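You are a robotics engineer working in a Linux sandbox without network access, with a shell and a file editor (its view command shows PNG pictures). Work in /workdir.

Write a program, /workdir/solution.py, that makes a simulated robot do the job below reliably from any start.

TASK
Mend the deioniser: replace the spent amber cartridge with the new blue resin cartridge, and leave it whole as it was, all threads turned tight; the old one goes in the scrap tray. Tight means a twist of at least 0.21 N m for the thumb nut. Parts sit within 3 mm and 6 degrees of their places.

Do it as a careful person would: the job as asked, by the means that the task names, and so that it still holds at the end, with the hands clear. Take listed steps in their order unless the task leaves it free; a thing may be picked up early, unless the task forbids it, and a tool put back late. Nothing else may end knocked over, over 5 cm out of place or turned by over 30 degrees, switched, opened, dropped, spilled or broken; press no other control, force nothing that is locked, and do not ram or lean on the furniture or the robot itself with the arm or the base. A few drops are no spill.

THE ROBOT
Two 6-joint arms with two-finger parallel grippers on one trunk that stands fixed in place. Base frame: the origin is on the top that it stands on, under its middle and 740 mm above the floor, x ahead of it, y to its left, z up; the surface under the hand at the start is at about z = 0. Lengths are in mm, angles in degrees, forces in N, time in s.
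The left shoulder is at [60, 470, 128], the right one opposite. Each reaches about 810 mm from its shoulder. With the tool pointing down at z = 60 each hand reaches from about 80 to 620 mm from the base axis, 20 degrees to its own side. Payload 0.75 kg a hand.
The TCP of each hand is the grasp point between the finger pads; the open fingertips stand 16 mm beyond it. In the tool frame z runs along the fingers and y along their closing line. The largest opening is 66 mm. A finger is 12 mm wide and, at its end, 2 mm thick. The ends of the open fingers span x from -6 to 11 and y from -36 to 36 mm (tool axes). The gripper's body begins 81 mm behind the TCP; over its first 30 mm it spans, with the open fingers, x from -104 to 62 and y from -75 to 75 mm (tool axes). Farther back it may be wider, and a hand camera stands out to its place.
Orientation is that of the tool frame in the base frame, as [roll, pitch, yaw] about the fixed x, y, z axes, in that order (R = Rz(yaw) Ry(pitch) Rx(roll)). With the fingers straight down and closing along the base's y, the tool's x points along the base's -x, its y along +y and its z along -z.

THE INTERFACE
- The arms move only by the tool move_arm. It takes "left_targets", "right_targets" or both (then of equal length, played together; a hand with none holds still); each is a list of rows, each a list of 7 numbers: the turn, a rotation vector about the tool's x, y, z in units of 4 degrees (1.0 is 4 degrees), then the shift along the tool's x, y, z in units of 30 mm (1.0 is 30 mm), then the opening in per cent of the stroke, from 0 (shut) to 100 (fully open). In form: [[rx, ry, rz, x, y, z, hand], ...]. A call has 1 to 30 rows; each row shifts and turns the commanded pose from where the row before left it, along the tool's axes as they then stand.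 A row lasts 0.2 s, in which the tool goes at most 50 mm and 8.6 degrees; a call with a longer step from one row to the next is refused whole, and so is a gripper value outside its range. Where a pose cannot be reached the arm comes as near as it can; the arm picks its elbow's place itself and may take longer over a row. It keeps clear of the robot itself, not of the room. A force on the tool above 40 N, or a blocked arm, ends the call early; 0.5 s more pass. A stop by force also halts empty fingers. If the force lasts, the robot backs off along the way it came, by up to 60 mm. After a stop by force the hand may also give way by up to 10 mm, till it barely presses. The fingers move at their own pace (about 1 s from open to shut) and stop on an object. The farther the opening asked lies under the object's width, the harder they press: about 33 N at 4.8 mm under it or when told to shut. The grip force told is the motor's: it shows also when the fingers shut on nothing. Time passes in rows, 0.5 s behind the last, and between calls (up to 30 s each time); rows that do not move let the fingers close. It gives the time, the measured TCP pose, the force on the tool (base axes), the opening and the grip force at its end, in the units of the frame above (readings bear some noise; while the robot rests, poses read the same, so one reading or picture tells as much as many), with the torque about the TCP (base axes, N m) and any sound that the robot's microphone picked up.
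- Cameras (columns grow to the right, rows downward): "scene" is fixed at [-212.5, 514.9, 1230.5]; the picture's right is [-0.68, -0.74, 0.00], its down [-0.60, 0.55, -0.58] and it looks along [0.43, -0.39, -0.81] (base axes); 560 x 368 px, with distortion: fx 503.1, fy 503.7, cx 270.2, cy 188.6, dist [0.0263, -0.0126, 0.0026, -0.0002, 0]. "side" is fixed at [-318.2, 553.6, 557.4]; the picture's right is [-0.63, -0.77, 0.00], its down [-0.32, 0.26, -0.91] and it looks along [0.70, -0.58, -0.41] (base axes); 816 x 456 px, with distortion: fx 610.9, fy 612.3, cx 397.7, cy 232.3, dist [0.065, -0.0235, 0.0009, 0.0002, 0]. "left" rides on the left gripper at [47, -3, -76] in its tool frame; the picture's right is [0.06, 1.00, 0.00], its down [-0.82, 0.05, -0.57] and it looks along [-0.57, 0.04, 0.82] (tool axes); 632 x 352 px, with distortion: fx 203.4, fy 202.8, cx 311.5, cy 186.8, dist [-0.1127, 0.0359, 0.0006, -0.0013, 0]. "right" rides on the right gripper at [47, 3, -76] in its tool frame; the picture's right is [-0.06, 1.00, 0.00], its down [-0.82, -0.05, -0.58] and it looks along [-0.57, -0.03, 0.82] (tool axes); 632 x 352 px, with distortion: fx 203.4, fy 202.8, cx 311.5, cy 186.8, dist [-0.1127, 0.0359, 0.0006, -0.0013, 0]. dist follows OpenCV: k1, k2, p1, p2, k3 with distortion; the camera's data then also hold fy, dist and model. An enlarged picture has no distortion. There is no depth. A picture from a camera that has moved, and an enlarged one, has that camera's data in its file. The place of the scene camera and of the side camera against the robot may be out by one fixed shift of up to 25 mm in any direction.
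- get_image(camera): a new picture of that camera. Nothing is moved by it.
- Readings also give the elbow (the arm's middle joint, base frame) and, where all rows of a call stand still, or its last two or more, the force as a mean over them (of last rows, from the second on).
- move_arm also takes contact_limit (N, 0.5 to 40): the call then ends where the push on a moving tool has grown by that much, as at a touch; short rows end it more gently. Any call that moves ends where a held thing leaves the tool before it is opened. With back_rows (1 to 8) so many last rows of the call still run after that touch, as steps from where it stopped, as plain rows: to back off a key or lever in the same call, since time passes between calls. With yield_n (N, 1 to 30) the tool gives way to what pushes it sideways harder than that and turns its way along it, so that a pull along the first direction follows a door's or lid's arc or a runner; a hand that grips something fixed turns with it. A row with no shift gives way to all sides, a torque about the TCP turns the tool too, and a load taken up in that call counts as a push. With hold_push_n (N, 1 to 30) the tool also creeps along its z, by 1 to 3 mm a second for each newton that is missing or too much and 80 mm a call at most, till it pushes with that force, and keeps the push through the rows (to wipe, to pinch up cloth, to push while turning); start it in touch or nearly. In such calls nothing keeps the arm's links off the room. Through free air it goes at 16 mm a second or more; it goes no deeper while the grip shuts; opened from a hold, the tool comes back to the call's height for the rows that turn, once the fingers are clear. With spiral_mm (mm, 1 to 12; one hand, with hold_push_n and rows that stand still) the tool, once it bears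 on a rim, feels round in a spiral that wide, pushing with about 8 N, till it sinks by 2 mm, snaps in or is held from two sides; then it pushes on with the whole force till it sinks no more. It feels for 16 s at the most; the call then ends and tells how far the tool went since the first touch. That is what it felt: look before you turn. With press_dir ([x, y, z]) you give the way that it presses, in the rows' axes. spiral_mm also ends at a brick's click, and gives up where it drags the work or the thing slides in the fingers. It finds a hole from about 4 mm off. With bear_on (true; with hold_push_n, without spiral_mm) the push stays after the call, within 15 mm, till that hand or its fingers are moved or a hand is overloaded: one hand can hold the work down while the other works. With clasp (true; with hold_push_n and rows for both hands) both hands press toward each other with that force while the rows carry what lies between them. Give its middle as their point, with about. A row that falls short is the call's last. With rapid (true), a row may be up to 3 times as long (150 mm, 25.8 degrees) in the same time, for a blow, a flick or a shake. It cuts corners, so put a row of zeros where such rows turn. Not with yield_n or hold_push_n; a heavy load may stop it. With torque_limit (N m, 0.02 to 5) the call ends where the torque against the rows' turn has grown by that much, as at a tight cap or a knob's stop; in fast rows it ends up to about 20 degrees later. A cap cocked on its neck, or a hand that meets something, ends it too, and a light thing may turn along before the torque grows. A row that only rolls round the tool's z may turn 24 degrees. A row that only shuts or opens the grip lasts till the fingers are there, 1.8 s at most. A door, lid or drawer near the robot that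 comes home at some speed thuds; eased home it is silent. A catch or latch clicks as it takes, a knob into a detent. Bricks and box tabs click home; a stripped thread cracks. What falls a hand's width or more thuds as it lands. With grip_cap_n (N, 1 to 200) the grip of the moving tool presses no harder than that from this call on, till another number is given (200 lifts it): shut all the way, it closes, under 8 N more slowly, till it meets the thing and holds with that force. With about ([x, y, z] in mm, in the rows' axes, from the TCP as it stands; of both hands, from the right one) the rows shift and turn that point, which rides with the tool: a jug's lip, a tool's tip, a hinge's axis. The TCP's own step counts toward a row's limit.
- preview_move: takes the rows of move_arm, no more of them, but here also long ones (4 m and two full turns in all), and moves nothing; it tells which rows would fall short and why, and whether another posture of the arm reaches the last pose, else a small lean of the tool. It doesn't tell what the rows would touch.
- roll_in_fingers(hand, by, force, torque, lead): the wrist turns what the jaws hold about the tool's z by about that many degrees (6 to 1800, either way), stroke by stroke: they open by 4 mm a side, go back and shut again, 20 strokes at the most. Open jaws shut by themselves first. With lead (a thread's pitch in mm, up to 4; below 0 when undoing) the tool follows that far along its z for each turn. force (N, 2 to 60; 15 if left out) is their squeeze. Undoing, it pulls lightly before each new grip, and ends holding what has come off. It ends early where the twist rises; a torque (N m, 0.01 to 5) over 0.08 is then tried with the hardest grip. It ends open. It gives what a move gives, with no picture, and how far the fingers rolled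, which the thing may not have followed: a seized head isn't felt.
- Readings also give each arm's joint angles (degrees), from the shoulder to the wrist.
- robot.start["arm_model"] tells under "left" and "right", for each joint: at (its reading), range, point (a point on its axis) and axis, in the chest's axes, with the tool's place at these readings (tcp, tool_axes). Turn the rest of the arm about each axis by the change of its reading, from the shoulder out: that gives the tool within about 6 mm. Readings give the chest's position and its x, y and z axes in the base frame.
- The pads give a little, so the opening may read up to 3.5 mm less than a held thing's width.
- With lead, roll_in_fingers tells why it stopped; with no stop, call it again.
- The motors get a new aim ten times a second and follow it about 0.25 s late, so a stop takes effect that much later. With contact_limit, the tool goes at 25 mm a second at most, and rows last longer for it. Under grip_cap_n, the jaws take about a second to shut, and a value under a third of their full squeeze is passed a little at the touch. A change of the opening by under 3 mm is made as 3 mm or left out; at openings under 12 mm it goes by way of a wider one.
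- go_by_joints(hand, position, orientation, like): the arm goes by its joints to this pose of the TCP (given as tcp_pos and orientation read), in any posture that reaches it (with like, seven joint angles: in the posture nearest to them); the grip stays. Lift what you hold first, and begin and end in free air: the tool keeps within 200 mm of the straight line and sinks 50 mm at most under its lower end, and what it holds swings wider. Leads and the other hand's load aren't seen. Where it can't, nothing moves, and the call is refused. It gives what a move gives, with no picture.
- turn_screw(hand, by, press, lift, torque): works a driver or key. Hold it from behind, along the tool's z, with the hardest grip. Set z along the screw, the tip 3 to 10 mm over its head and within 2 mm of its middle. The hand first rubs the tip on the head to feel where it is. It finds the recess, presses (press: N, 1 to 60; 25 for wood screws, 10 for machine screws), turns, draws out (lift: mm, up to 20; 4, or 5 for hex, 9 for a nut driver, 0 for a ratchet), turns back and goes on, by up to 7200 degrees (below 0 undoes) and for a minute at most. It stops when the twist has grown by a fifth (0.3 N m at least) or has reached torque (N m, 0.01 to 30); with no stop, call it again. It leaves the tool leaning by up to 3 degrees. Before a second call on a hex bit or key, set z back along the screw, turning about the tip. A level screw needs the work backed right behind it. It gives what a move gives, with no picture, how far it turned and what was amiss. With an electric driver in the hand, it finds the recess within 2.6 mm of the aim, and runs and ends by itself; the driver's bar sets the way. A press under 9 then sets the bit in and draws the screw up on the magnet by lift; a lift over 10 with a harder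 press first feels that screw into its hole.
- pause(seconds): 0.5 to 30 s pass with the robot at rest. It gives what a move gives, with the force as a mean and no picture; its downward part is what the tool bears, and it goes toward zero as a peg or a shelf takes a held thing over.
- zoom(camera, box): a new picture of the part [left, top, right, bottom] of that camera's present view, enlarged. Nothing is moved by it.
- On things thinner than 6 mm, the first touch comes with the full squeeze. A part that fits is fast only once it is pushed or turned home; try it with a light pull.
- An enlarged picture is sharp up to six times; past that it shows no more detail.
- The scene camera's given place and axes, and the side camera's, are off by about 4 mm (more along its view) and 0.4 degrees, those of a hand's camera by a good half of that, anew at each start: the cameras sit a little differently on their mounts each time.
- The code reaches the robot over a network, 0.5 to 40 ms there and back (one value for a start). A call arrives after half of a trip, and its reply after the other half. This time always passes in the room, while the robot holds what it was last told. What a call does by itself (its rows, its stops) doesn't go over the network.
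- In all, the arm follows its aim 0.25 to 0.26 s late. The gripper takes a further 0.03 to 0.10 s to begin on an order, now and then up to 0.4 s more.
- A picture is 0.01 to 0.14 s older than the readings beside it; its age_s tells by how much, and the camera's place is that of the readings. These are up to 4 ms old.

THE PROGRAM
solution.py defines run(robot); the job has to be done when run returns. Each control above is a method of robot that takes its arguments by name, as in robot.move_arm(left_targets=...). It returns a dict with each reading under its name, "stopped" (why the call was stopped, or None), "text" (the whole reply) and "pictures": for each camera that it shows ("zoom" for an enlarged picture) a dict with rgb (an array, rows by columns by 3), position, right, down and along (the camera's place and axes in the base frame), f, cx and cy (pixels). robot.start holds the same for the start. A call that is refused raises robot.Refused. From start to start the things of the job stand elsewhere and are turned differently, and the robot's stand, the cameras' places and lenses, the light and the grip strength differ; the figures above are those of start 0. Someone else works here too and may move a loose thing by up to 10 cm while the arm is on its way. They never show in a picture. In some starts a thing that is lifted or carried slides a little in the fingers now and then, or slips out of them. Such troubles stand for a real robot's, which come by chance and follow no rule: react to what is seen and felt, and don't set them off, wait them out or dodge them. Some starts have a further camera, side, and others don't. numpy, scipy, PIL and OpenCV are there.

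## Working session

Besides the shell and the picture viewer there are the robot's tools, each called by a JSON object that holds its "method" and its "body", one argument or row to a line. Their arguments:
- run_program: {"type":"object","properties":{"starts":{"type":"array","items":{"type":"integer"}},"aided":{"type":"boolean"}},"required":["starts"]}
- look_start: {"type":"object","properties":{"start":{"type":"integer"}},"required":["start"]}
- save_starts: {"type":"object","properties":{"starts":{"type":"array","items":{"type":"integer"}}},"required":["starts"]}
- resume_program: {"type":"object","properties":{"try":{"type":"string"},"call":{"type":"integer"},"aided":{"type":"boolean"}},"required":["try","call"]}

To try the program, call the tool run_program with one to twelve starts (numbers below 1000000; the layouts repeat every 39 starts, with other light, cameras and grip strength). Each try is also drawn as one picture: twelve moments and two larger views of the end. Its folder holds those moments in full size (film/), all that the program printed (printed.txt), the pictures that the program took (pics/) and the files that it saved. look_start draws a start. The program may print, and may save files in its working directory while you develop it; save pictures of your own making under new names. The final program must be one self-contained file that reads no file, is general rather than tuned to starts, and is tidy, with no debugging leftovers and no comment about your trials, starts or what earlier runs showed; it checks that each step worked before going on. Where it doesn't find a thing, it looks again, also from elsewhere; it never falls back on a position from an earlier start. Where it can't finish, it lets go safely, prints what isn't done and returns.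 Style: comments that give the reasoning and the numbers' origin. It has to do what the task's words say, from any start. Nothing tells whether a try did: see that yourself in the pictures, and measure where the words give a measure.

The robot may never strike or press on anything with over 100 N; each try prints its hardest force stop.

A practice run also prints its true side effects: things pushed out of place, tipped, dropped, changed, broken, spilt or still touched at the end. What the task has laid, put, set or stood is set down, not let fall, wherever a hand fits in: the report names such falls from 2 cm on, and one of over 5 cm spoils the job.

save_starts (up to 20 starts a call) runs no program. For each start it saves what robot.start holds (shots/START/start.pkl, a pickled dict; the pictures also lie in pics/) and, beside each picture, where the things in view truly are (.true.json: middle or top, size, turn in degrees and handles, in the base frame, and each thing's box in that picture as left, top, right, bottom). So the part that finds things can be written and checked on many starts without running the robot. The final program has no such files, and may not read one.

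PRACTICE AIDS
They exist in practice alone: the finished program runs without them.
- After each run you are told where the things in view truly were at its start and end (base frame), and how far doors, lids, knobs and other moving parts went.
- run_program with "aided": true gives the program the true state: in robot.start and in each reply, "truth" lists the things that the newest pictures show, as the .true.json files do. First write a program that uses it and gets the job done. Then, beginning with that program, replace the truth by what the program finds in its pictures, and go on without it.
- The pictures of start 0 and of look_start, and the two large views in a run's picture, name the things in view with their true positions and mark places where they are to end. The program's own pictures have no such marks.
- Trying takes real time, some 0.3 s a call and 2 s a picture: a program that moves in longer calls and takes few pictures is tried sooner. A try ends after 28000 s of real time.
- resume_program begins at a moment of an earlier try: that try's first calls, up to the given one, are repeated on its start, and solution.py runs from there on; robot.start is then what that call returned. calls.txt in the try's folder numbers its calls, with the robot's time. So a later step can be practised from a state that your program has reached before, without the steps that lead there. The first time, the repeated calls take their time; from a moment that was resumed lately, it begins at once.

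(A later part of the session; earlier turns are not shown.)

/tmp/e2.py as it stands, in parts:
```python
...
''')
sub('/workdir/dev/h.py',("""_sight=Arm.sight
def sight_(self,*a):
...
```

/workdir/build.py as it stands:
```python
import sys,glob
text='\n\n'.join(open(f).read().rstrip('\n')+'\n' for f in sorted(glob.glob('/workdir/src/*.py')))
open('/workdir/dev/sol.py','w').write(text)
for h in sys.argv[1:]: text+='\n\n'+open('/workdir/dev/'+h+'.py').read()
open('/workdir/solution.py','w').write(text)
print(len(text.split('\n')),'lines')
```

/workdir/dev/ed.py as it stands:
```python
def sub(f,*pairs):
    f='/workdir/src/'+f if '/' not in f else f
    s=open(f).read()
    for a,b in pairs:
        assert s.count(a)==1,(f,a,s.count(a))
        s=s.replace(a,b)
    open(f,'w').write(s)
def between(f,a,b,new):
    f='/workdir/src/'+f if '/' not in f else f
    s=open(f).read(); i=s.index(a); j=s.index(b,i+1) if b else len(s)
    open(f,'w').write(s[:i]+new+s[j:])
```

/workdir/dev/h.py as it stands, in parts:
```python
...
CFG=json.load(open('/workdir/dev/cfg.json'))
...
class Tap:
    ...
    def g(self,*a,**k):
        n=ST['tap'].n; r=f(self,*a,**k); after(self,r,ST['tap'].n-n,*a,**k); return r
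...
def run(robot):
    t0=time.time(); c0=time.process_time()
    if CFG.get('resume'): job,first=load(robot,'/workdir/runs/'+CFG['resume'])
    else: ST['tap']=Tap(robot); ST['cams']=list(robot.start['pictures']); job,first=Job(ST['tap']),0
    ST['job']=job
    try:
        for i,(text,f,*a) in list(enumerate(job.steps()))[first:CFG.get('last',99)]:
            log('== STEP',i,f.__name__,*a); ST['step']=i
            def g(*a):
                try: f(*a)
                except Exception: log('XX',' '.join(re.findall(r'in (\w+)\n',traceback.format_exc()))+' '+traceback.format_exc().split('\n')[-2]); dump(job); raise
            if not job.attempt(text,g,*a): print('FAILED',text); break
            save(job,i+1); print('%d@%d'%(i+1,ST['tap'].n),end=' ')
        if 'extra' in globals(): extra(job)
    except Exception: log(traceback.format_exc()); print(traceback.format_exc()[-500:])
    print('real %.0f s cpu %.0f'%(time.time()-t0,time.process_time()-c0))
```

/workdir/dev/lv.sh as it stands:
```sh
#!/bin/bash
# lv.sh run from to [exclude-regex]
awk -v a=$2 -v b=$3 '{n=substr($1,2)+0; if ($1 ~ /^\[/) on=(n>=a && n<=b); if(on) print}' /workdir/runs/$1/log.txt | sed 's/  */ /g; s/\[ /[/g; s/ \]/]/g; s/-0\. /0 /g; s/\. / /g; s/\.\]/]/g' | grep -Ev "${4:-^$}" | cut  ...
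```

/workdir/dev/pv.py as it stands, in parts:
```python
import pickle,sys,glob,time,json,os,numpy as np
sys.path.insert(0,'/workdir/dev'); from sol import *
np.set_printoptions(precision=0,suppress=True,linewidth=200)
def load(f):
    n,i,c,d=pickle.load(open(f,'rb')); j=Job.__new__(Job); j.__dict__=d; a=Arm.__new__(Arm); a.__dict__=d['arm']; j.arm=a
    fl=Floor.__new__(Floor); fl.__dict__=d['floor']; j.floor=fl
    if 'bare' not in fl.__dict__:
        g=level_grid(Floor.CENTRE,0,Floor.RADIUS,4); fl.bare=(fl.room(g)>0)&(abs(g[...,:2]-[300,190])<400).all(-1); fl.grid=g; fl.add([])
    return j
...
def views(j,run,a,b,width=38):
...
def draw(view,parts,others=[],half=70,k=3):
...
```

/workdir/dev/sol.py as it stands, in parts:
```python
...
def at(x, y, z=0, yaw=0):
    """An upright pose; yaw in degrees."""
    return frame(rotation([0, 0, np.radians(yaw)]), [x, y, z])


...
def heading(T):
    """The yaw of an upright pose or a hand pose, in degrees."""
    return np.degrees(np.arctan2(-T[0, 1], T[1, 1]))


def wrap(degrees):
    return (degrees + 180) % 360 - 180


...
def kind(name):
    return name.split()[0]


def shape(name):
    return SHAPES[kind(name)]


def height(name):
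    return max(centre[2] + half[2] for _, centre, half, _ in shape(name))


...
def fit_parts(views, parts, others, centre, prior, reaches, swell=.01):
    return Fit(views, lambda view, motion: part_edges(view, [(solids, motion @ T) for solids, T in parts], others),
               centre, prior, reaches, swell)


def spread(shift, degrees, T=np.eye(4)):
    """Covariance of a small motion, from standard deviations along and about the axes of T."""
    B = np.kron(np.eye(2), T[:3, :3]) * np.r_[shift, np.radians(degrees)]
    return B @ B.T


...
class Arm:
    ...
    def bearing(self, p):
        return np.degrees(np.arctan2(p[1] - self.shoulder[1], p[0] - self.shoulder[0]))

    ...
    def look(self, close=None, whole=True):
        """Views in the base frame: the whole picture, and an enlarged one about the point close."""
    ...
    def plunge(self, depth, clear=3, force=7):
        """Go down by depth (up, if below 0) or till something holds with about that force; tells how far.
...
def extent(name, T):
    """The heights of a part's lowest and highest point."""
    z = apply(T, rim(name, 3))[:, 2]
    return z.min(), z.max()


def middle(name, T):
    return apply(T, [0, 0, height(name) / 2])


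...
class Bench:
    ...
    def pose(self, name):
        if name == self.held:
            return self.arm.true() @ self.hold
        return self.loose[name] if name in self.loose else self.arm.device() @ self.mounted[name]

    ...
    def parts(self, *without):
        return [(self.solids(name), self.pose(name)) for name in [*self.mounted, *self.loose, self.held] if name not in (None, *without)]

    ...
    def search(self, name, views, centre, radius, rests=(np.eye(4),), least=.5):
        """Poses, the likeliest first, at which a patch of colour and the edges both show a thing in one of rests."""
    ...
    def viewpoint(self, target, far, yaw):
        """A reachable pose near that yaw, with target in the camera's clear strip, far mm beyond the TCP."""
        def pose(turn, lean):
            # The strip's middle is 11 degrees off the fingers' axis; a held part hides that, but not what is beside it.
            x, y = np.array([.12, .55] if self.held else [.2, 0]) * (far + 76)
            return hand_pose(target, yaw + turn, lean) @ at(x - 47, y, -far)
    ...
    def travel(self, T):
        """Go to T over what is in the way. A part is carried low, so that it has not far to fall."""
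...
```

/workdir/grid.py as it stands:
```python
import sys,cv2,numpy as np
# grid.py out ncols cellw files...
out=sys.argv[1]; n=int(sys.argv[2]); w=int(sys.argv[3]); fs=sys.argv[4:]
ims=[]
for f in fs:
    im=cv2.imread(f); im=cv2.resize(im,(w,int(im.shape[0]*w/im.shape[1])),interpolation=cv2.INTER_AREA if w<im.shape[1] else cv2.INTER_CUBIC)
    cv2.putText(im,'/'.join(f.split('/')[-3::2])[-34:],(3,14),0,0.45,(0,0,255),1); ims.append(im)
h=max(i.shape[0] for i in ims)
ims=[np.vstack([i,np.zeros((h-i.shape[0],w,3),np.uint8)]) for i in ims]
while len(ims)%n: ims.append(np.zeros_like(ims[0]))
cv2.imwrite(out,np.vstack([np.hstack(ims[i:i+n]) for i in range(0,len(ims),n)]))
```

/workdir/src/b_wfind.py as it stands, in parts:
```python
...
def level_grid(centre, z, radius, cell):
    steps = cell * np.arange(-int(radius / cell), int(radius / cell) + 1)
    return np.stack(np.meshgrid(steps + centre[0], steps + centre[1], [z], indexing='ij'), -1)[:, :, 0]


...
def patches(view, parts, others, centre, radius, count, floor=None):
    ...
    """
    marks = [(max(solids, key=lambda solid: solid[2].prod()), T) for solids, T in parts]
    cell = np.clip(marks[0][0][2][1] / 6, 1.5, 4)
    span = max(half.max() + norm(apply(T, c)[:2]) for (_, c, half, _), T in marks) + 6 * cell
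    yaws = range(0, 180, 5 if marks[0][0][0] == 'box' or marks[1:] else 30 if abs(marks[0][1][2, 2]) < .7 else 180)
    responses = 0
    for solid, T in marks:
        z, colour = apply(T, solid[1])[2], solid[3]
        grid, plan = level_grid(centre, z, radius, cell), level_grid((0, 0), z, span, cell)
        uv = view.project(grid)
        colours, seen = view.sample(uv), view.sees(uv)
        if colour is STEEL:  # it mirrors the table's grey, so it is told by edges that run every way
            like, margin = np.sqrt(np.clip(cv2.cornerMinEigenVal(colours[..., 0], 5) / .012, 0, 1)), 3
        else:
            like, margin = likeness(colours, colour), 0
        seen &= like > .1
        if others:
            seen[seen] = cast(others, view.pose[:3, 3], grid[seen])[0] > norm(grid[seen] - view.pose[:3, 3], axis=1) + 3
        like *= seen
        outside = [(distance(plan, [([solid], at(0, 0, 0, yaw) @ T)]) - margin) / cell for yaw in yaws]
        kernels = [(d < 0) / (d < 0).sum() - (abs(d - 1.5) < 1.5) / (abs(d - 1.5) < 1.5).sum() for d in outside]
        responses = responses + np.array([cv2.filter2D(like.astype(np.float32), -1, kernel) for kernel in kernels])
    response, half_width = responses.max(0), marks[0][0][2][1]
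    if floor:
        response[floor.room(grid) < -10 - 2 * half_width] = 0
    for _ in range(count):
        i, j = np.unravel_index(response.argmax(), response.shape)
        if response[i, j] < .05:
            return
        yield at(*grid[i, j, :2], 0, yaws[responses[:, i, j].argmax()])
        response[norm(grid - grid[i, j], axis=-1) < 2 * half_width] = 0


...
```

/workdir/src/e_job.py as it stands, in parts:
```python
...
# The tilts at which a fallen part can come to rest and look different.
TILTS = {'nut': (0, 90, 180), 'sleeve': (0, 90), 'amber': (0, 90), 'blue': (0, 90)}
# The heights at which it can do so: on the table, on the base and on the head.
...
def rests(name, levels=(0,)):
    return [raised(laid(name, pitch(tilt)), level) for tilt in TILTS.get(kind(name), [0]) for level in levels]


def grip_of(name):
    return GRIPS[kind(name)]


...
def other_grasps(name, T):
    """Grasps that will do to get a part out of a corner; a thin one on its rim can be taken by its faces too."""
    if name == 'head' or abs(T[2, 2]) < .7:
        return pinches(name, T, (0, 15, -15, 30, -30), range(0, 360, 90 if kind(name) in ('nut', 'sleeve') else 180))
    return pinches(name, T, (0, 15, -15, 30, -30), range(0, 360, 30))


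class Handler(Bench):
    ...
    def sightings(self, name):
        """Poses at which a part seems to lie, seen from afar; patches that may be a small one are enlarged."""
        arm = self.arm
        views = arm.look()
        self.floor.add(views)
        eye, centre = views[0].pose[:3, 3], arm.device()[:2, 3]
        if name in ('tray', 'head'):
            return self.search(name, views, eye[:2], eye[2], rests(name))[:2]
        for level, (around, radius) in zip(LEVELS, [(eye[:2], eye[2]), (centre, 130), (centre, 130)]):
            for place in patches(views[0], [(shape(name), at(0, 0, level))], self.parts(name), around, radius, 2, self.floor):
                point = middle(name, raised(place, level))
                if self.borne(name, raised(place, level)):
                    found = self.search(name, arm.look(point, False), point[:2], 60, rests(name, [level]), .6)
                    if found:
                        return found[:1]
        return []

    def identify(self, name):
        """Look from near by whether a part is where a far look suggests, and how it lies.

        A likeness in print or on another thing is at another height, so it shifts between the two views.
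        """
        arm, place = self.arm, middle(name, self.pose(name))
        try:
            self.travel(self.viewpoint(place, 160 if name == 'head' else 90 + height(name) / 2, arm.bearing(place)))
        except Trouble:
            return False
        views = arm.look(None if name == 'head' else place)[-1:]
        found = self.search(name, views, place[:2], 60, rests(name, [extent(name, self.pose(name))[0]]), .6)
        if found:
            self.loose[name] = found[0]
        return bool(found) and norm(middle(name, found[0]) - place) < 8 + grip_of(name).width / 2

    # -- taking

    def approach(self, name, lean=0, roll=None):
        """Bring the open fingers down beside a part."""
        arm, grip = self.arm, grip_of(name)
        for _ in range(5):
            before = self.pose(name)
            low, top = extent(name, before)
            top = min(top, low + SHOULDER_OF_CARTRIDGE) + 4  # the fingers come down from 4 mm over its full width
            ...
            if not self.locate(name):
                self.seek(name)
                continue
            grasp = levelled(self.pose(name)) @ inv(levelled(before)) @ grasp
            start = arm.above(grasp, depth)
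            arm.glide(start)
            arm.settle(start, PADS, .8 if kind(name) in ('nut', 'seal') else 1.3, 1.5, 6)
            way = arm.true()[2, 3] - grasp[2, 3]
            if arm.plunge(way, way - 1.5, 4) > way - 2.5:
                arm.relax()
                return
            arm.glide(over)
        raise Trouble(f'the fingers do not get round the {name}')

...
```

```bash
cd /workdir; dev/lv.sh 049_start72 276 400 "settle|plunge|TRUTH|  hold| ex " | cut -c1-130 | head -60;  P=runs/049_start72/pics; ls $P | grep png | tr '\n' ' ' | cut -c1-1500
```

```text
[276] grip 0 None w 0.0 18.2 dev [-54 -115.4 64.2]
[276] DROPPED at [201.9 217.2 44.3]
[276] XX g take_off park set_down g travel follow_ <run_path>.Trouble: dropped on purpose
[279] grip 0 None w 0.0 18.6 dev [-53.1 -114.7 64]
[282] travel [172.4 269.9 222] roll 0 r 229 err [0.1 -0.3 2.9 0 0 -0.1]
[283] search head [(array([225.8, 206.9]), 75), (array([216.3, 171.5]), 75)]
[284] travel [208 235.3 164.1] roll 0 r 277 err [0.3 0.6 -0.6 -0.4 -0.1 0.2]
[285] search head []
[286] travel [200.8 201.2 164.1] roll 0 r 303 err [-1.7 0.6 -0.4 0.1 0.2 -0.1]
[287] search head []
[288] travel [171.1 163.1 222] roll 129 r 326 err [0.7 0.1 -0.1 -0.1 0.3 0.5]
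[289] search head [(array([226.2, 206.7]), 75), (array([216.4, 169.4]), 75)]
[291] travel [264.3 215.4 222] roll -129 r 326 err [0.2 0.9 -0.8 0.2 -0.3 -0.3]
[292] search head [(array([225.5, 207.5]), 75), (array([215.8, 171.4]), 75)]
[293] travel [230 340 300] roll 22 r 214 err [-1.4 -0.7 1.3 0.3 -0.3 0.2]
[294] search head [(array([226.2, 206.9]), 75), (array([213.9, 161.2]), 75)]
[295] travel [230 340 300] roll 22 r 214 err [2 -0.3 -0.1 0.1 -0.2 0.1]
[296] search head [(array([226.2, 207]), 75), (array([214.8, 164.3]), 75)]
[297] travel [250 120 300] roll 71 r 398 err [3.3 0.7 -1.2 -0.1 0.5 0.1]
[298] search head [(array([225.9, 207.5]), 75)]
[299] travel [250 120 300] roll 71 r 398 err [-2.4 -0.2 -2.5 0 0.2 -0.2]
[300] search head [(array([225.6, 206.8]), 75)]
[301] travel [420 440 300] roll 34 r 361 err [0.5 0.9 1.5 1 -0.1 -0.2]
[302] search head []
[303] travel [240 560 300] roll -116 r 201 err [0.3 -2 4 0.8 -0.6 -0.2]
[304] search head []
[305] travel [180 140 300] roll -49 r 351 err [2.3 -0.4 -5.4 0.3 1.1 0.1]
[306] search head [(array([225.5, 207.1]), 75), (array([215.1, 168.5]), 75)]
[307] travel [0 140 300] roll 100 r 335 err [-2.7 1.2 0.8 0.4 1.5 0.1]
[308] search head [(array([226.3, 207.9]), 75), (array([206 , 131.9]), 75)]
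[309] travel [192.7 162.6 164.1] roll 0 r 334 err [-2.4 -1.9 -0.6 -0.2 0.9 -0.2]
[310] search head [(array([203.2, 122.2]), 75)]
[310] SOUGHT head [203.2 122.2 -0.4] False
[311] travel [202.7 120.3 63] roll -37 r 377 err [-6 -2 -0.8 -0.2 0.8 -0.8]
[321] grip 0 40 w 41.9 32.9 dev [46 -108.6 20.9]
[327] hold head [2.6 0 22] [0.5 0.1] False
[328] travel [199.3 215.3 41.6] roll -43 r 290 err [1 2.1 1.5 0 0 -0.1]
[330] hold head [2.6 0 22] [0.5 0.1] False
[340] == STEP 6 move_seal
[341] travel [314.7 156.6 144.4] roll -41 r 404 err [3 -1 -0.3 -0.2 -0.4 0.1]
[344] sight [-0.5 -0.6 0.2 0 -0.1 -0] sc 0.90/963 True 
[352] grip 0 18 w 26.4 15.8 dev [3.5 -0.5 110.5]
[356] hold seal [2.8 -0.2 17.7] [0.8 -0.6] True
[358] grip 0 None w 0.0 9.0 dev [71.1 -58.1 135.7]
[358] DROPPED at [253.4 94.5 118]
[358] XX g move_seal fit_over g travel follow_ <run_path>.Trouble: dropped on purpose
[361] grip 0 None w 0.0 8.2 dev [70.8 -57.6 135.9]
[364] travel [225.6 149.7 222] roll 0 r 360 err [0.9 0.1 -0.6 0.1 0.1 0.2]
[366] travel [220.6 43 222] roll 126 r 456 err [-1.8 0.7 0.1 -0.2 0.2 0.2]
[369] travel [315.6 92 222] roll -126 r 456 err [1.2 1.7 -1.1 0.1 -0.2 -0.3]
[371] search seal []
[372] travel [230 340 300] roll 22 r 214 err [0.4 -0.7 4.2 0.2 -0.3 0.6]
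[374] travel [230 340 300] roll 22 r 214 err [0.8 -0.8 -0.9 0.5 -0.3 -0.4]
[376] travel [250 120 300] roll 71 r 398 err [2.5 0.2 -2.9 0 0.7 -0.3]
[378] search seal []
[379] travel [250 120 300] roll 71 r 398 err [-0.8 -0.6 -2.9 0.2 0.2 0.1]
[381] search seal [(array([305.6, 103.5]), 0)]
[382] travel [302.1 108.7 208.7] roll 0 r 435 err [-0.2 0.3 -0.7 0.1 -0.2 -0]
[384] search seal []
[385] travel [420 440 300] roll 34 r 361 err [-0.4 -1 3.5 0.8 -0.3 -0.1]
303_left.png 304_zoom.png 311_left.png 312_zoom.png 314_left.png 315_zoom.png 319_scene.png 325_left.png 327_left.png 329_left.png 331_left.png 335_left.png 337_left.png 339_left.png 341_left.png 343_left.png 345_left.png 348_left.png 350_left.png 352_left.png 354_left.png 357_left.png 358_zoom.png 368_left.png 369_zoom.png 371_left.png 372_zoom.png 374_left.png 375_zoom.png 389_left.png 390_zoom.png 400_zoom.png 402_zoom.png 405_scene.png 411_left.png 413_left.png 416_left.png 417_zoom.png 420_left.png 422_left.png 424_left.png 425_zoom.png 427_left.png 428_zoom.png 430_left.png 431_zoom.png 433_left.png 435_left.png 437_left.png 440_left.png 442_left.png 443_zoom.png 448_left.png 450_left.png 453_left.png 454_zoom.png 457_left.png 459_left.png 461_left.png 462_zoom.png 464_left.png 465_zoom.png 467_left.png 468_zoom.png 470_left.png 472_left.png 474_left.png 476_left.png 479_left.png 480_zoom.png 485_left.png 486_zoom.png 488_left.png 491_left.png 492_zoom.png 494_left.png 496_left.png 499_left.png 500_zoom.png 502_left.png 503_zoom.png 505_left.png 506_zoom.png 508_left.png 510_left.png 512_left.png 514_left.png 516_left.png 517_zoom.png 523_left.png 524_zoom.png 526_left.png 529_left.png 530_zoom.png 532_left.png 534_left.png 536_left.png 537_zoom.png 539_left.png 540_zoom.png 542_left.png 543_zoom.png 545_left.png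 548_left.png 550_left.png 552_left.png 554_left.png 555_zoom.png 557_left.png 558_zoom.png 563_left.png 564_zoom.png 566_left.png 569_left.png 570_zoom.png 573
```

```bash
cd /workdir; P=runs/049_start72/pics; python grid.py v/g.png 2 632 $P/325_left.png $P/327_left.png $P/352_left.png $P/411_left.png $P/413_left.png $P/427_left.png
```

```text
(no output)
```

View /workdir/v/g.png

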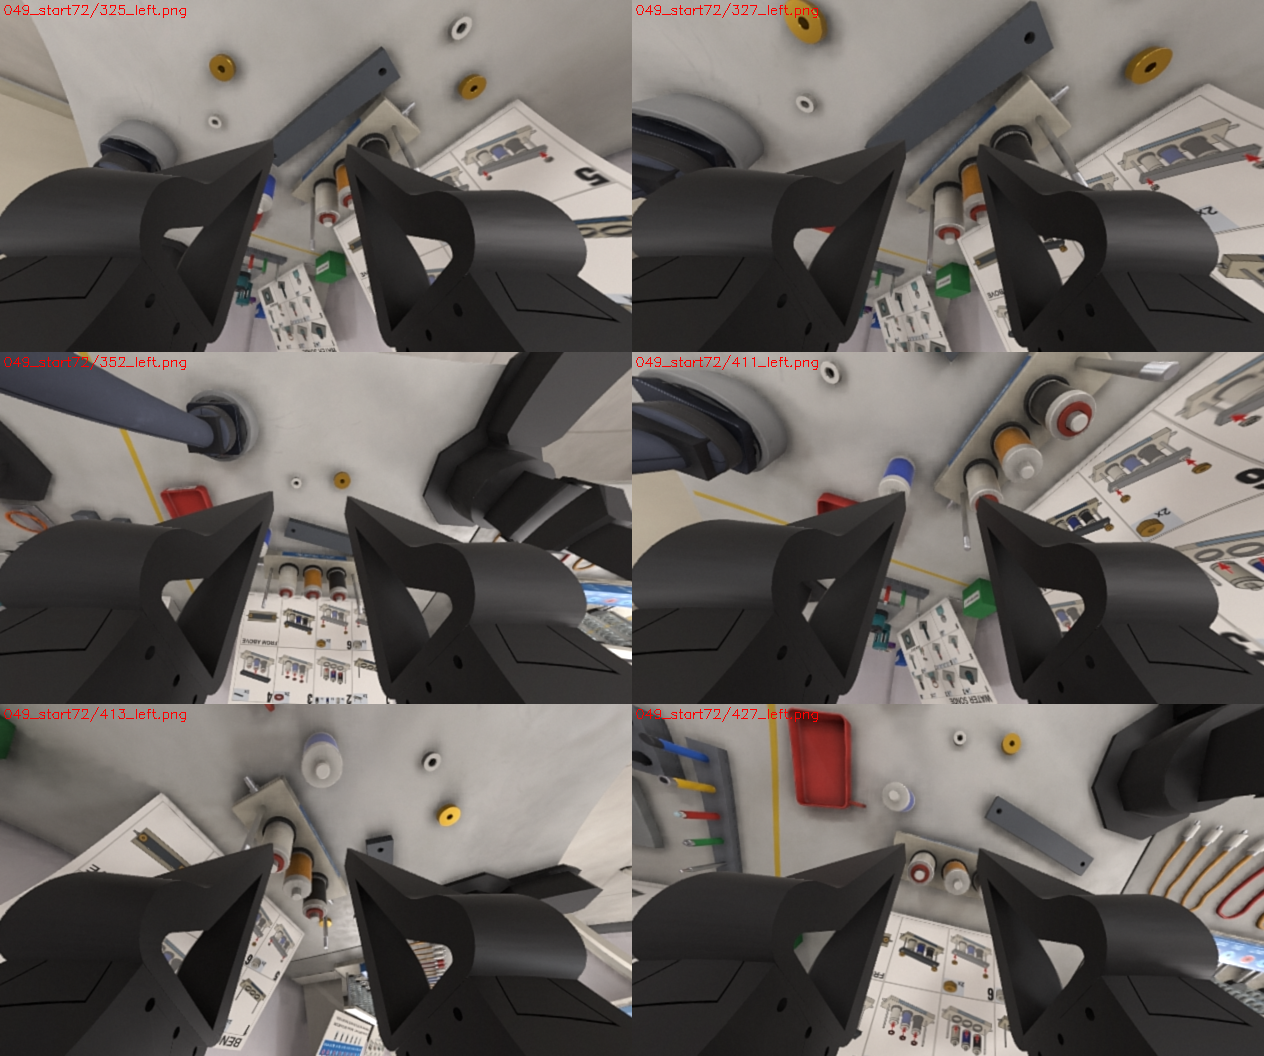

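```bash
cd /workdir; cat > dev/e1.py <<'EOF'
import sys; sys.path.insert(0,'/workdir/dev')
from ed import *
sub('b_wfind.py',
('''level_grid(centre, z, radius, cell), level''','''level_grid(centre, z, radius + span, cell), level'''),
('''    if floor:
        response[''','''    response[norm(grid[..., :2] - centre, np.inf, -1) > radius] = 0
    if floor:
        response['''))
sub('e_job.py',
("rests(name))[:2]","rests(name))[:1]"),
("TILTS = {'nut': (0, 90, 180), 'sleeve': (0, 90), ","TILTS = {'nut': (0, 90, 180), 'sleeve': (0, 90), 'seal': (0, 90), "),
("90 if kind(name) in ('nut', 'sleeve') else 180","90 if height(name) < 20 and name != 'head' else 180"),
)
EOF
python dev/e1.py; python build.py h; cd dev; cat > t10.py <<'EOF'
from pv import *
j=load('/workdir/runs/049_start72/step101.pkl'); j.held=None; name='head'; j.loose[name]=at(300,300)
V=views(j,'049_start72',325,354,36)
for n,v in V.items():
    eye=v.pose[:3,3]; t=time.time()
    print(n,[(T[:2,3].round().tolist()) for T in j.search(name,[v],eye[:2],eye[2],rests(name))],[(T[:2,3].round().tolist()) for T in j.search(name,[v],np.array([226,207]),60,rests(name),.6)])
EOF
python t10.py
```

```text
1893 lines
325 [[226.0, 207.0], [216.0, 172.0]] [[226.0, 207.0], [216.0, 170.0]]
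327 [[226.0, 207.0]] []
329 [[225.0, 204.0]] []
331 [[226.0, 207.0], [216.0, 169.0], [238.0, 252.0]] [[226.0, 207.0], [216.0, 170.0]]
335 [[226.0, 207.0], [216.0, 171.0], [238.0, 254.0], [203.0, 126.0]] [[226.0, 208.0], [218.0, 179.0]]
337 [[226.0, 207.0], [204.0, 124.0], [237.0, 248.0]] [[226.0, 207.0]]
339 [[226.0, 207.0], [215.0, 164.0], [237.0, 247.0]] [[226.0, 207.0], [214.0, 162.0]]
341 [[226.0, 207.0]] []
343 [[226.0, 207.0]] []
345 [] []
348 [[235.0, 242.0], [246.0, 284.0]] [[225.0, 208.0], [214.0, 166.0]]
350 [[225.0, 207.0], [215.0, 168.0], [204.0, 127.0]] [[223.0, 196.0], [212.0, 155.0], [234.0, 238.0]]
352 [[200.0, 107.0], [210.0, 149.0], [222.0, 190.0], [234.0, 230.0]] [[226.0, 206.0], [215.0, 166.0]]
354 [[217.0, 175.0], [206.0, 134.0], [228.0, 217.0], [195.0, 92.0]] [[226.0, 206.0], [214.0, 162.0]]
```

```bash
cd /workdir; for n in head nut seal amber blue tray sleeve; do echo -n "$n: "; grep -h "ex $n" runs/04[04]_start*/log.txt | grep -o "sc [0-9.]*" | cut -c4- | sort -n | awk '{a[NR]=$1} END{print NR, a[1],a[2],a[3],a[4],a[int(NR/4)],a[int(NR/2)]}'; done; cd dev; cat > t10.py <<'EOF'
from pv import *
j=load('/workdir/runs/049_start72/step101.pkl'); j.held=None; name='head'; j.loose[name]=at(300,300)
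V=views(j,'049_start72',325,354,36); ims=[]
for n in (325,327,341):
    v=V[n]; T=j.search(name,[v],v.pose[:2,3],v.pose[2,3],rests(name))[0]
    f=fit_parts([v],[(shape(name),T)],j.parts(name),T[:3,3],spread([10, 10, 1], [.5, .5, 10]),(10,6,4,3)); print('   fit',(f.motion@T)[:3,3],'%.2f'%f.score,f.count)
    ims.append(draw(v,[(shape(name),f.motion@T)],j.parts(name),110,2))
cv2.imwrite('/workdir/v/g.png',np.hstack(ims))
EOF
python t10.py
```

```text
head: 63 0.41 0.67 0.67 0.68 0.81 0.95
nut: 146 0.06 0.17 0.22 0.23 0.84 0.94
seal: 62 0.37 0.43 0.56 0.57 0.65 0.88
amber: 39 0.53 0.68 0.70 0.76 0.84 0.88
blue: 75 0.10 0.12 0.63 0.65 0.75 0.77
tray: 7 0.55 0.65 0.68 0.80 0.55 0.68
sleeve: 116 0.53 0.58 0.60 0.60 0.73 0.79
   fit [226. 207.  -0.] 0.74 64
   fit [226. 207.  -0.] 0.54 60
   fit [226. 207.  -0.] 0.55 27
```

View /workdir/v/g.png

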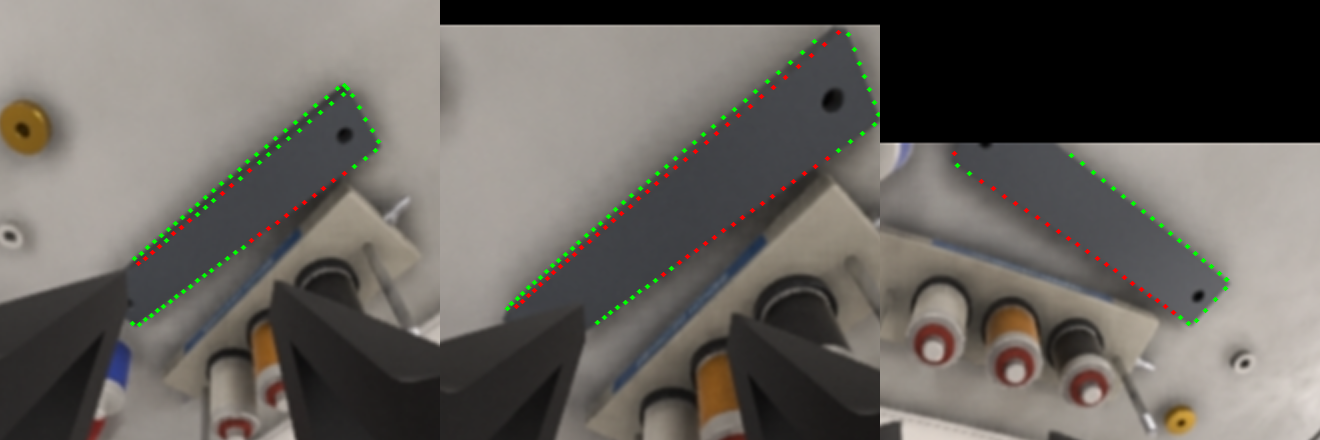

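```bash
cd /workdir; cat > dev/e1.py <<'EOF'
import sys; sys.path.insert(0,'/workdir/dev')
from ed import *
between('e_job.py','    def identify(self, name):','    # -- taking','''    def identify(self, name):
        """Look from near by whether a part is where a far look suggests, and how it lies.

        A likeness in print or on another thing is at another height, so it shifts between the two views.
        The head has to lie across the picture, or one of its ends may be hidden.
        """
        arm, T, long = self.arm, self.pose(name), name == 'head'
        place = middle(name, T)
        yaw = arm.bearing(place) + long * wrap(2 * (heading(T) + 90 - arm.bearing(place))) / 2
        try:
            self.travel(self.viewpoint(place, 160 if long else 90 + height(name) / 2, yaw))
        except Trouble:
            return False
        views, shift = arm.look(None if long else place)[-1:], 120 if long else 8 + grip_of(name).width / 2
        found = self.search(name, views, place[:2], shift + 15, rests(name, [extent(name, T)[0]]), .5 if long else .6)
        if found:
            self.loose[name] = found[0]
        return bool(found) and norm(middle(name, found[0]) - place) < shift

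''')
sub('e_job.py',("point[:2], 60, rests(name, [level])","point[:2], 20 + height(name) / 2, rests(name, [level])"))
EOF
python dev/e1.py; python build.py h
```

```text
1896 lines
```

{"method": "resume_program", "body": {
  "try": "044_start72",
  "call": 259,
  "aided": true
}}

```text
start 72: the program ran to its end; ended at 560 s after 231 calls; force stops 0; side effects: none; picture: runs/050_start72/film.png
truly, at the start (base frame, mm): deioniser base middle [316.0, 161.0, 67.0], turned -91.0 degrees; carbon cartridge middle [316.0, 219.0, 64.0], turned -91.0 degrees; blue resin cartridge middle [211.0, 44.0, 42.0], turned -170.0 degrees; fine filter cartridge middle [315.0, 103.0, 64.0], turned -91.0 degrees; deioniser head middle [316.0, 161.0, 105.0], turned -91.0 degrees; pressure sleeve middle [317.0, 261.0, 118.0], turned -91.0 degrees; pressure sleeve middle [315.0, 61.0, 118.0], turned -91.0 degrees; thumb nut middle [317.0, 261.0, 131.0], turned -91.0 degrees; thumb nut middle [315.0, 61.0, 131.0], turned -91.0 degrees; spent amber cartridge middle [316.0, 161.0, 64.0], turned -91.0 degrees; spent tray top [182.0, -98.0, 4.0], turned -83.0 degrees; sonde body middle [340.0, -480.0, 38.0], turned -90.0 degrees; leaflet middle [531.0, 181.0, 133.0], turned -92.0 degrees; sealing ring middle [215.0, -480.0, 16.0], turned -90.0 degrees; battery middle [248.0, -355.0, 30.0], turned -90.0 degrees; battery middle [202.0, -355.0, 30.0], turned -90.0 degrees
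truly, at the end (base frame, mm): deioniser base middle [312.0, 161.0, 67.0], turned -92.0 degrees; carbon cartridge middle [315.0, 219.0, 64.0], turned -91.0 degrees; cartridge seal middle [315.0, 219.0, 95.0], turned -92.0 degrees; blue resin cartridge middle [211.0, 44.0, 42.0], turned -170.0 degrees; cartridge seal middle [312.0, 161.0, 95.0], turned -92.0 degrees; fine filter cartridge middle [310.0, 103.0, 64.0], turned -92.0 degrees; cartridge seal middle [310.0, 103.0, 95.0], turned -92.0 degrees; deioniser head middle [229.0, 203.0, 8.0], turned -97.0 degrees; pressure sleeve middle [291.0, 388.0, 5.0], turned -72.0 degrees; pressure sleeve middle [94.0, 115.0, 5.0], turned -122.0 degrees; thumb nut middle [364.0, 362.0, 8.0], turned 147.0 degrees; thumb nut middle [82.0, 199.0, 8.0], turned 119.0 degrees; spent amber cartridge middle [312.0, 161.0, 64.0], turned -92.0 degrees; spent tray top [182.0, -98.0, 4.0], turned -83.0 degrees; leaflet middle [531.0, 181.0, 133.0], turned -92.0 degrees; sonde body middle [340.0, -480.0, 38.0], turned -90.0 degrees
Trying to take off the head: dropped on purpose.
Trying to take off the head: the fingers do not get round the head.
Trying to take off the head: the fingers do not get round the head.
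Trying to take off the head: the fingers do not get round the head.
Trying to take off the head: the fingers do not get round the head.
Trying to take off the head: the fingers do not get round the head.
FAILED take off the head
real 120 s cpu 10
```

```bash
cd /workdir; dev/lv.sh 050_start72 276 320 "TRUTH|  hold" | cut -c1-130 | head -30
```

```text
[276] !! None ['heard: thud']
[277] grip 0 None w 0.0 25.9 dev [-53.4 -115.6 69.7]
[277] DROPPED at [201.6 217.5 48.8]
[277] XX g take_off park set_down g travel follow_ <run_path>.Trouble: dropped on purpose
[280] grip 0 None w 0.0 25.5 dev [-53.8 -114.7 69.7]
[283] travel [172.3 271.6 222] roll 0 r 228 err [0.3 0.5 1.3 0.1 0.3 0.2]
[284] search head [(array([231.6, 202.3]), 83)]
[285] travel [198.4 206.5 164.1] roll 55 r 297 err [-0.1 -0.2 -0.3 -0.5 0.4 0.3]
[286] search head [(array([231.8, 201.6]), 83)]
[286] SOUGHT head [231.8 201.6 -0.4] False
[287] travel [232.3 205.3 63] roll 139 r 315 err [2.1 1.9 -1.5 0.1 -0.3 0.5]
[290] ex head [0.6 0.8 0.1 0 0 -0] sc 0.73/109 
[291] settle True 0 [-1.2 -0.2 1] [0 0 -0.2] 
[292] plunge 12.6 of 16.9 n1 Fz 7.4 z 24.8
[294] travel [232.9 206.1 63.1] roll 139 r 315 err [0.6 -0.5 0.2 0.1 -0.2 -0.2]
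[297] ex head [-0.4 -0.5 0.1 0 0 -0] sc 0.72/108 
[298] settle True 0 [-0.3 0.6 -0.8] [-0.2 -0.1 -0.2] 
[299] plunge 14.5 of 18.8 n1 Fz 8.1 z 24.9
[301] travel [232.5 205.6 63.2] roll 139 r 315 err [0.3 -0.1 -0.7 0.1 0 0.1]
[304] ex head [0.2 0.1 0.1 0 0 -0] sc 0.74/110 
[305] settle True 0 [0.2 -0.1 -0] [-0.1 -0.1 0] 
[307] plunge 13.6 of 18.0 n2 Fz 11.6 z 25.0
[309] travel [232.7 205.7 63.2] roll 139 r 315 err [0.8 0.4 -0.4 0.1 -0.2 -0.1]
[312] ex head [0 0 0.1 0 0 0] sc 0.74/110 
[313] settle True 0 [-0.1 -0.1 0.1] [-0.1 0 0.2] 
[314] plunge 13.7 of 17.9 n1 Fz 7.3 z 24.9
[316] travel [232.7 205.7 63.3] roll 139 r 315 err [0.2 0.1 -1.4 0.1 0 0]
[319] ex head [-0.2 -0.6 0.1 0 0 -0] sc 0.73/110 
[320] settle True 0 [0.6 0.4 0.4] [0 -0.3 -0.4] 
```

```bash
cd /workdir; cat > dev/e1.py <<'EOF'
import sys; sys.path.insert(0,'/workdir/dev')
from ed import *
sub('e_job.py',('''            if arm.plunge(way, way - 1.5, 4) > way - 2.5:
''','''            short = depth / 3 if name in self.loose else 2.5  # beside a fallen part, a finger may meet something else
            if arm.plunge(way, way - 1.5, 4) > way - short:
'''))
EOF
python dev/e1.py; python build.py h; ls runs/050_start72/*.pkl; echo '{"draw":0,"resume":"050_start72/step102.pkl","last":11,"drop":[["seal",6,3],["amber",7,6],["blue",8,6]]}' > dev/cfg.json; python - <<'EOF'
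import pickle,sys
sys.path.insert(0,'/workdir/dev')
d=pickle.load(open('/workdir/runs/050_start72/step102.pkl','rb')); print(d[0],d[1])
EOF
cat >> dev/e2.py <<'EOF'
EOF
python - <<'EOF'
import sys; sys.path.insert(0,'/workdir/dev')
from ed import *
sub('/workdir/dev/h.py',("    ST['job']=job\n","    ST['job']=job; first=CFG.get('first',first)\n"))
EOF
python build.py h; sed -i 's/"last"/"first":5,"last"/' dev/cfg.json; cat dev/cfg.json
```

```text
1897 lines
runs/050_start72/step101.pkl
runs/050_start72/step102.pkl
runs/050_start72/step103.pkl
runs/050_start72/step104.pkl
runs/050_start72/step105.pkl
runs/050_start72/step106.pkl
322 102
1897 lines
{"draw":0,"resume":"050_start72/step102.pkl","first":5,"last":11,"drop":[["seal",6,3],["amber",7,6],["blue",8,6]]}
```

{"method": "resume_program", "body": {
  "try": "050_start72",
  "call": 322,
  "aided": true
}}

```text
start 72: the program ran to its end; ended at 676 s after 221 calls; force stops 0; side effects: none; picture: runs/051_start72/film.png
truly, at the start (base frame, mm): deioniser base middle [316.0, 161.0, 67.0], turned -91.0 degrees; carbon cartridge middle [316.0, 219.0, 64.0], turned -91.0 degrees; blue resin cartridge middle [211.0, 44.0, 42.0], turned -170.0 degrees; fine filter cartridge middle [315.0, 103.0, 64.0], turned -91.0 degrees; deioniser head middle [316.0, 161.0, 105.0], turned -91.0 degrees; pressure sleeve middle [317.0, 261.0, 118.0], turned -91.0 degrees; pressure sleeve middle [315.0, 61.0, 118.0], turned -91.0 degrees; thumb nut middle [317.0, 261.0, 131.0], turned -91.0 degrees; thumb nut middle [315.0, 61.0, 131.0], turned -91.0 degrees; spent amber cartridge middle [316.0, 161.0, 64.0], turned -91.0 degrees; spent tray top [182.0, -98.0, 4.0], turned -83.0 degrees; sonde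 body middle [340.0, -480.0, 38.0], turned -90.0 degrees; leaflet middle [531.0, 181.0, 133.0], turned -92.0 degrees; sealing ring middle [215.0, -480.0, 16.0], turned -90.0 degrees; battery middle [248.0, -355.0, 30.0], turned -90.0 degrees; battery middle [202.0, -355.0, 30.0], turned -90.0 degrees
truly, at the end (base frame, mm): deioniser base middle [312.0, 161.0, 67.0], turned -92.0 degrees; carbon cartridge middle [315.0, 219.0, 64.0], turned -92.0 degrees; cartridge seal middle [315.0, 218.0, 95.0], turned -92.0 degrees; blue resin cartridge middle [242.0, 144.0, 20.0], turned -176.0 degrees; cartridge seal middle [240.0, 178.0, 19.0], turned -178.0 degrees; fine filter cartridge middle [310.0, 103.0, 64.0], turned -92.0 degrees; cartridge seal middle [310.0, 103.0, 95.0], turned -92.0 degrees; deioniser head middle [195.0, 221.0, 8.0], turned -105.0 degrees; pressure sleeve middle [291.0, 388.0, 5.0], turned -72.0 degrees; pressure sleeve middle [94.0, 115.0, 5.0], turned -122.0 degrees; thumb nut middle [364.0, 362.0, 8.0], turned 147.0 degrees; thumb nut middle [82.0, 199.0, 8.0], turned 119.0 degrees; spent amber cartridge middle [149.0, -91.0, 46.0], turned -168.0 degrees; spent tray top [183.0, -98.0, 4.0], turned -83.0 degrees; sonde body middle [340.0, -480.0, 38.0], turned -90.0 degrees; battery middle [248.0, -355.0, 30.0], turned -90.0 degrees
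6@345 Trying to move the seal to the blue cartridge: dropped on purpose.
7@442 Trying to stand the amber cartridge in the tray: dropped on purpose.
8@499 Trying to put in the blue cartridge: dropped on purpose.
Trying to put in the blue cartridge: there is no room for the hand at the blue.
Trying to put in the blue cartridge: there is no room for the hand at the blue.
Trying to put in the blue cartridge: there is no room for the hand at the blue.
Trying to put in the blue cartridge: there is no room for the hand at the blue.
Trying to put in the blue cartridge: there is no room for the hand at the blue.
FAILED put in the blue cartridge
real 157 s cpu 26
```

```bash
cd /workdir; dev/lv.sh 051_start72 345 545 "TRUTH|  hold| ex |settle|plunge|sight" | cut -c1-130 | head -70; P=runs/051_start72/pics; python grid.py v/g.png 2 632 $(ls $P/*left.png | tail -2)
```

```text
[345] == STEP 6 move_seal
[346] travel [315 164 144.4] roll 137 r 398 err [0.6 -0.7 -1.3 0.1 0 0.1]
[359] grip 0 18 w 26.4 16.5 dev [-2.6 0.9 111.5]
[363] hold seal [2.9 0.1 18.7] [0.5 -0.2] True
[365] grip 0 None w 0.0 9.1 dev [57.9 -50.1 138.9]
[365] DROPPED at [261.3 101.6 120.3]
[365] XX g move_seal fit_over g travel follow_ <run_path>.Trouble: dropped on purpose
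[368] grip 0 None w 0.0 9.4 dev [57.5 -49.9 139]
[371] travel [231.9 156.2 222] roll 0 r 357 err [0.8 -0.8 0.1 -0.1 0.1 0]
[373] search seal [(array([244 , 119.1]), 0)]
[374] travel [241.1 124.6 95.7] roll 0 r 390 err [0.9 -0.1 -1.1 -0.3 0 0.3]
[376] search seal [(array([243.7, 119]), 0)]
[376] SOUGHT seal [243.7 119 0] False
[377] travel [232.3 125.6 51.2] roll -146 r 385 err [1.1 0.4 0.2 0.2 0.3 0.8]
[388] grip 0 2 w 26.7 1.5 dev [42 -73.8 18.7]
[392] hold seal [0.4 -0.4 19.3] [15.2 0.2] True
[393] travel [122.5 265.6 38.5] roll -106 r 213 err [-1.2 -0.8 1.8 -0.1 0.2 -0.2]
[394] hold seal [0.4 -0.7 18.7] [15.2 0.2] True
[401] travel [124.8 264.1 52.4] roll -109 r 216 err [1.1 2.6 0.2 0.5 0 0.2]
[411] grip 0 2 w 26.4 2.2 dev [-92.7 -193.8 18.9]
[415] hold seal [3.5 -0.4 18.3] [0.3 0.4] True
[416] travel [209.5 47.5 118.3] roll -109 r 448 err [2.5 -0.2 -2.4 0.2 0 0.5]
[418] hold seal [3.5 -0.5 17.9] [0.5 0.4] True
[437] press_home 0.8
[442] == STEP 7 scrap
[443] travel [167.6 -37.1 222] roll 0 r 518 err [-0.5 2.3 -0.2 0.2 0.1 -0.1]
[444] search tray [(array([183.3, -101.2]), 97)]
[444] SOUGHT tray [183.3 -101.2 -1] False
[445] travel [314.6 160.3 140] roll -27 r 401 err [3.8 -0.2 1.3 0.4 -0.5 0.4]
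[453] grip 0 25 w 38.8 22.7 dev [3.3 0 84.6]
[457] hold amber [9.3 1.3 61.3] [-5.1 -2.3] True
[458] !! None ['heard: thud']
[459] grip 0 None w 0.0 14.8 dev [98.6 -57.2 183.6]
[459] DROPPED at [252.8 66.9 121.6]
[459] XX g scrap g travel follow_ <run_path>.Trouble: dropped on purpose
[462] grip 0 None w 0.0 14.9 dev [98.5 -57.3 183.7]
[465] travel [226 122.7 222] roll 0 r 385 err [-0.2 1 2.4 -0.3 -0.4 -0]
[467] search amber [(array([233.5, 71.3]), 0)]
[468] travel [224.8 91.4 171.5] roll 0 r 413 err [1.7 -0.8 -0.1 -0.2 -0.1 -0.2]
[470] search amber [(array([233.5, 71.2]), 0)]
[470] SOUGHT amber [233.5 71.2 0] False
[471] travel [170.2 -40.8 222] roll 0 r 522 err [2.4 0.5 1.4 -0.2 -0.1 -0.2]
[472] search tray [(array([183.5, -101.7]), 97)]
[472] SOUGHT tray [183.5 -101.7 -1] False
[473] travel [232.3 69.2 118.2] roll 126 r 436 err [0 0.7 0.9 0.1 0.1 -0.4]
[483] grip 0 25 w 38.8 22.0 dev [89.9 -76.3 62.8]
[487] hold amber [12.1 0.3 60.7] [-10.2 -0.1] True
[488] travel [146.4 -94.2 104.8] roll 88 r 570 err [0.9 -0.1 -8.3 0.4 0.3 0.1]
[490] travel [149 -92.7 104.8] roll 87 r 569 err [-1.1 0.7 -5.1 0.3 0.1 0.1]
[491] hold amber [11.9 0.5 62.6] [-9.8 -0.6] True
[499] == STEP 8 put_on blue
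[500] travel [210.7 41 117.4] roll -79 r 454 err [-1.4 -2.3 1.3 0.2 0.2 -0.7]
[509] grip 0 25 w 38.8 21.7 dev [130.7 -103.8 60.4]
[513] hold blue [-0.5 -0.5 60.9] [0.9 -0.3] True
[514] !! None ['heard: thud']
[515] grip 0 None w 0.0 25.5 dev [44.5 -34.8 182.9]
[515] DROPPED at [276.7 117.9 121.9]
[515] XX g put_on fit_over g travel follow_ <run_path>.Trouble: dropped on purpose
[518] grip 0 None w 0.0 26.8 dev [45 -34.4 182.9]
[521] travel [245 169.7 222] roll 0 r 352 err [1.4 0.9 5 -0.2 -0.3 0.6]
[523] search blue [(array([247.5, 100.6]), 94), (array([242.7, 170.8]), -86)]
[524] travel [233.7 161.3 149.9] roll 0 r 354 err [1.6 0.1 -1.7 0.2 0.1 0.4]
[526] search blue [(array([247.3, 100.2]), 94), (array([242.5, 170.5]), -86)]
[526] SOUGHT blue [247.3 100.2 20] False
[526] XX g put_on pick lift approach <run_path>.Trouble: there is no room for the hand at the blue
[530] XX g put_on pick lift approach <run_path>.Trouble: there is no room for the hand at the blue
[534] XX g put_on pick lift approach <run_path>.Trouble: there is no room for the hand at the blue
[538] XX g put_on pick lift approach <run_path>.Trouble: there is no room for the hand at the blue
[542] XX g put_on pick lift approach <run_path>.Trouble: there is no room for the hand at the blue
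```

View /workdir/v/g.png

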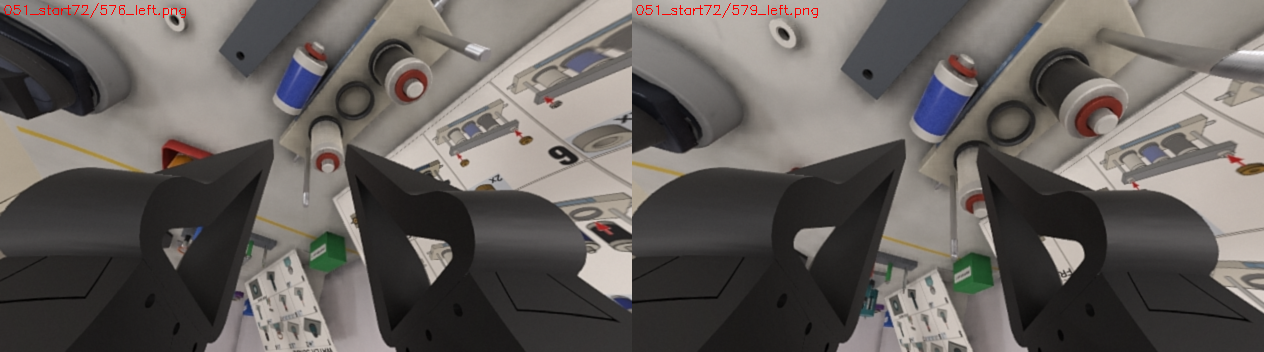

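```bash
cd /workdir; echo '{"draw":0,"resume":"051_start72/step08.pkl","last":15,"drop":[["blue",8,3],["nut 1",13,4],["nut 2",14,5]]}' > dev/cfg.json
```

```text
(no output)
```

{"method": "resume_program", "body": {
  "try": "051_start72",
  "call": 499,
  "aided": true
}}

```text
start 72: the program ran to its end; ended at 1159 s after 421 calls; force stops 0; side effects: none; picture: runs/052_start72/film.png
truly, at the start (base frame, mm): deioniser base middle [316.0, 161.0, 67.0], turned -91.0 degrees; carbon cartridge middle [316.0, 219.0, 64.0], turned -91.0 degrees; blue resin cartridge middle [211.0, 44.0, 42.0], turned -170.0 degrees; fine filter cartridge middle [315.0, 103.0, 64.0], turned -91.0 degrees; deioniser head middle [316.0, 161.0, 105.0], turned -91.0 degrees; pressure sleeve middle [317.0, 261.0, 118.0], turned -91.0 degrees; pressure sleeve middle [315.0, 61.0, 118.0], turned -91.0 degrees; thumb nut middle [317.0, 261.0, 131.0], turned -91.0 degrees; thumb nut middle [315.0, 61.0, 131.0], turned -91.0 degrees; spent amber cartridge middle [316.0, 161.0, 64.0], turned -91.0 degrees; spent tray top [182.0, -98.0, 4.0], turned -83.0 degrees; sonde body middle [340.0, -480.0, 38.0], turned -90.0 degrees; leaflet middle [531.0, 181.0, 133.0], turned -92.0 degrees; sealing ring middle [215.0, -480.0, 16.0], turned -90.0 degrees; battery middle [248.0, -355.0, 30.0], turned -90.0 degrees; battery middle [202.0, -355.0, 30.0], turned -90.0 degrees
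truly, at the end (base frame, mm): deioniser base middle [312.0, 161.0, 67.0], turned -93.0 degrees; carbon cartridge middle [314.0, 219.0, 64.0], turned -89.0 degrees; blue resin cartridge middle [312.0, 161.0, 64.0], turned -89.0 degrees; cartridge seal middle [311.0, 161.0, 94.0], turned -90.0 degrees; fine filter cartridge middle [309.0, 103.0, 64.0], turned -92.0 degrees; cartridge seal middle [309.0, 104.0, 94.0], turned -92.0 degrees; deioniser head middle [312.0, 161.0, 105.0], turned -92.0 degrees; pressure sleeve middle [316.0, 261.0, 118.0], turned -91.0 degrees; pressure sleeve middle [308.0, 62.0, 118.0], turned -95.0 degrees; thumb nut middle [316.0, 261.0, 131.0], turned -159.0 degrees; thumb nut middle [307.0, 61.0, 131.0], turned -46.0 degrees; spent amber cartridge middle [149.0, -91.0, 46.0], turned -168.0 degrees; spent tray top [183.0, -98.0, 4.0], turned -83.0 degrees; leaflet middle [531.0, 181.0, 133.0], turned -92.0 degrees; scrap tray middle [183.0, -98.0, 12.0], turned -83.0 degrees; sonde body middle [340.0, -480.0, 38.0], turned -90.0 degrees
Trying to put in the blue cartridge: dropped on purpose.
9@559 10@561 11@598 12@631 13@667 Trying to screw on the nut 1: dropped on purpose.
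14@791 Trying to screw on the nut 2: dropped on purpose.
15@920 real 438 s cpu 32
```

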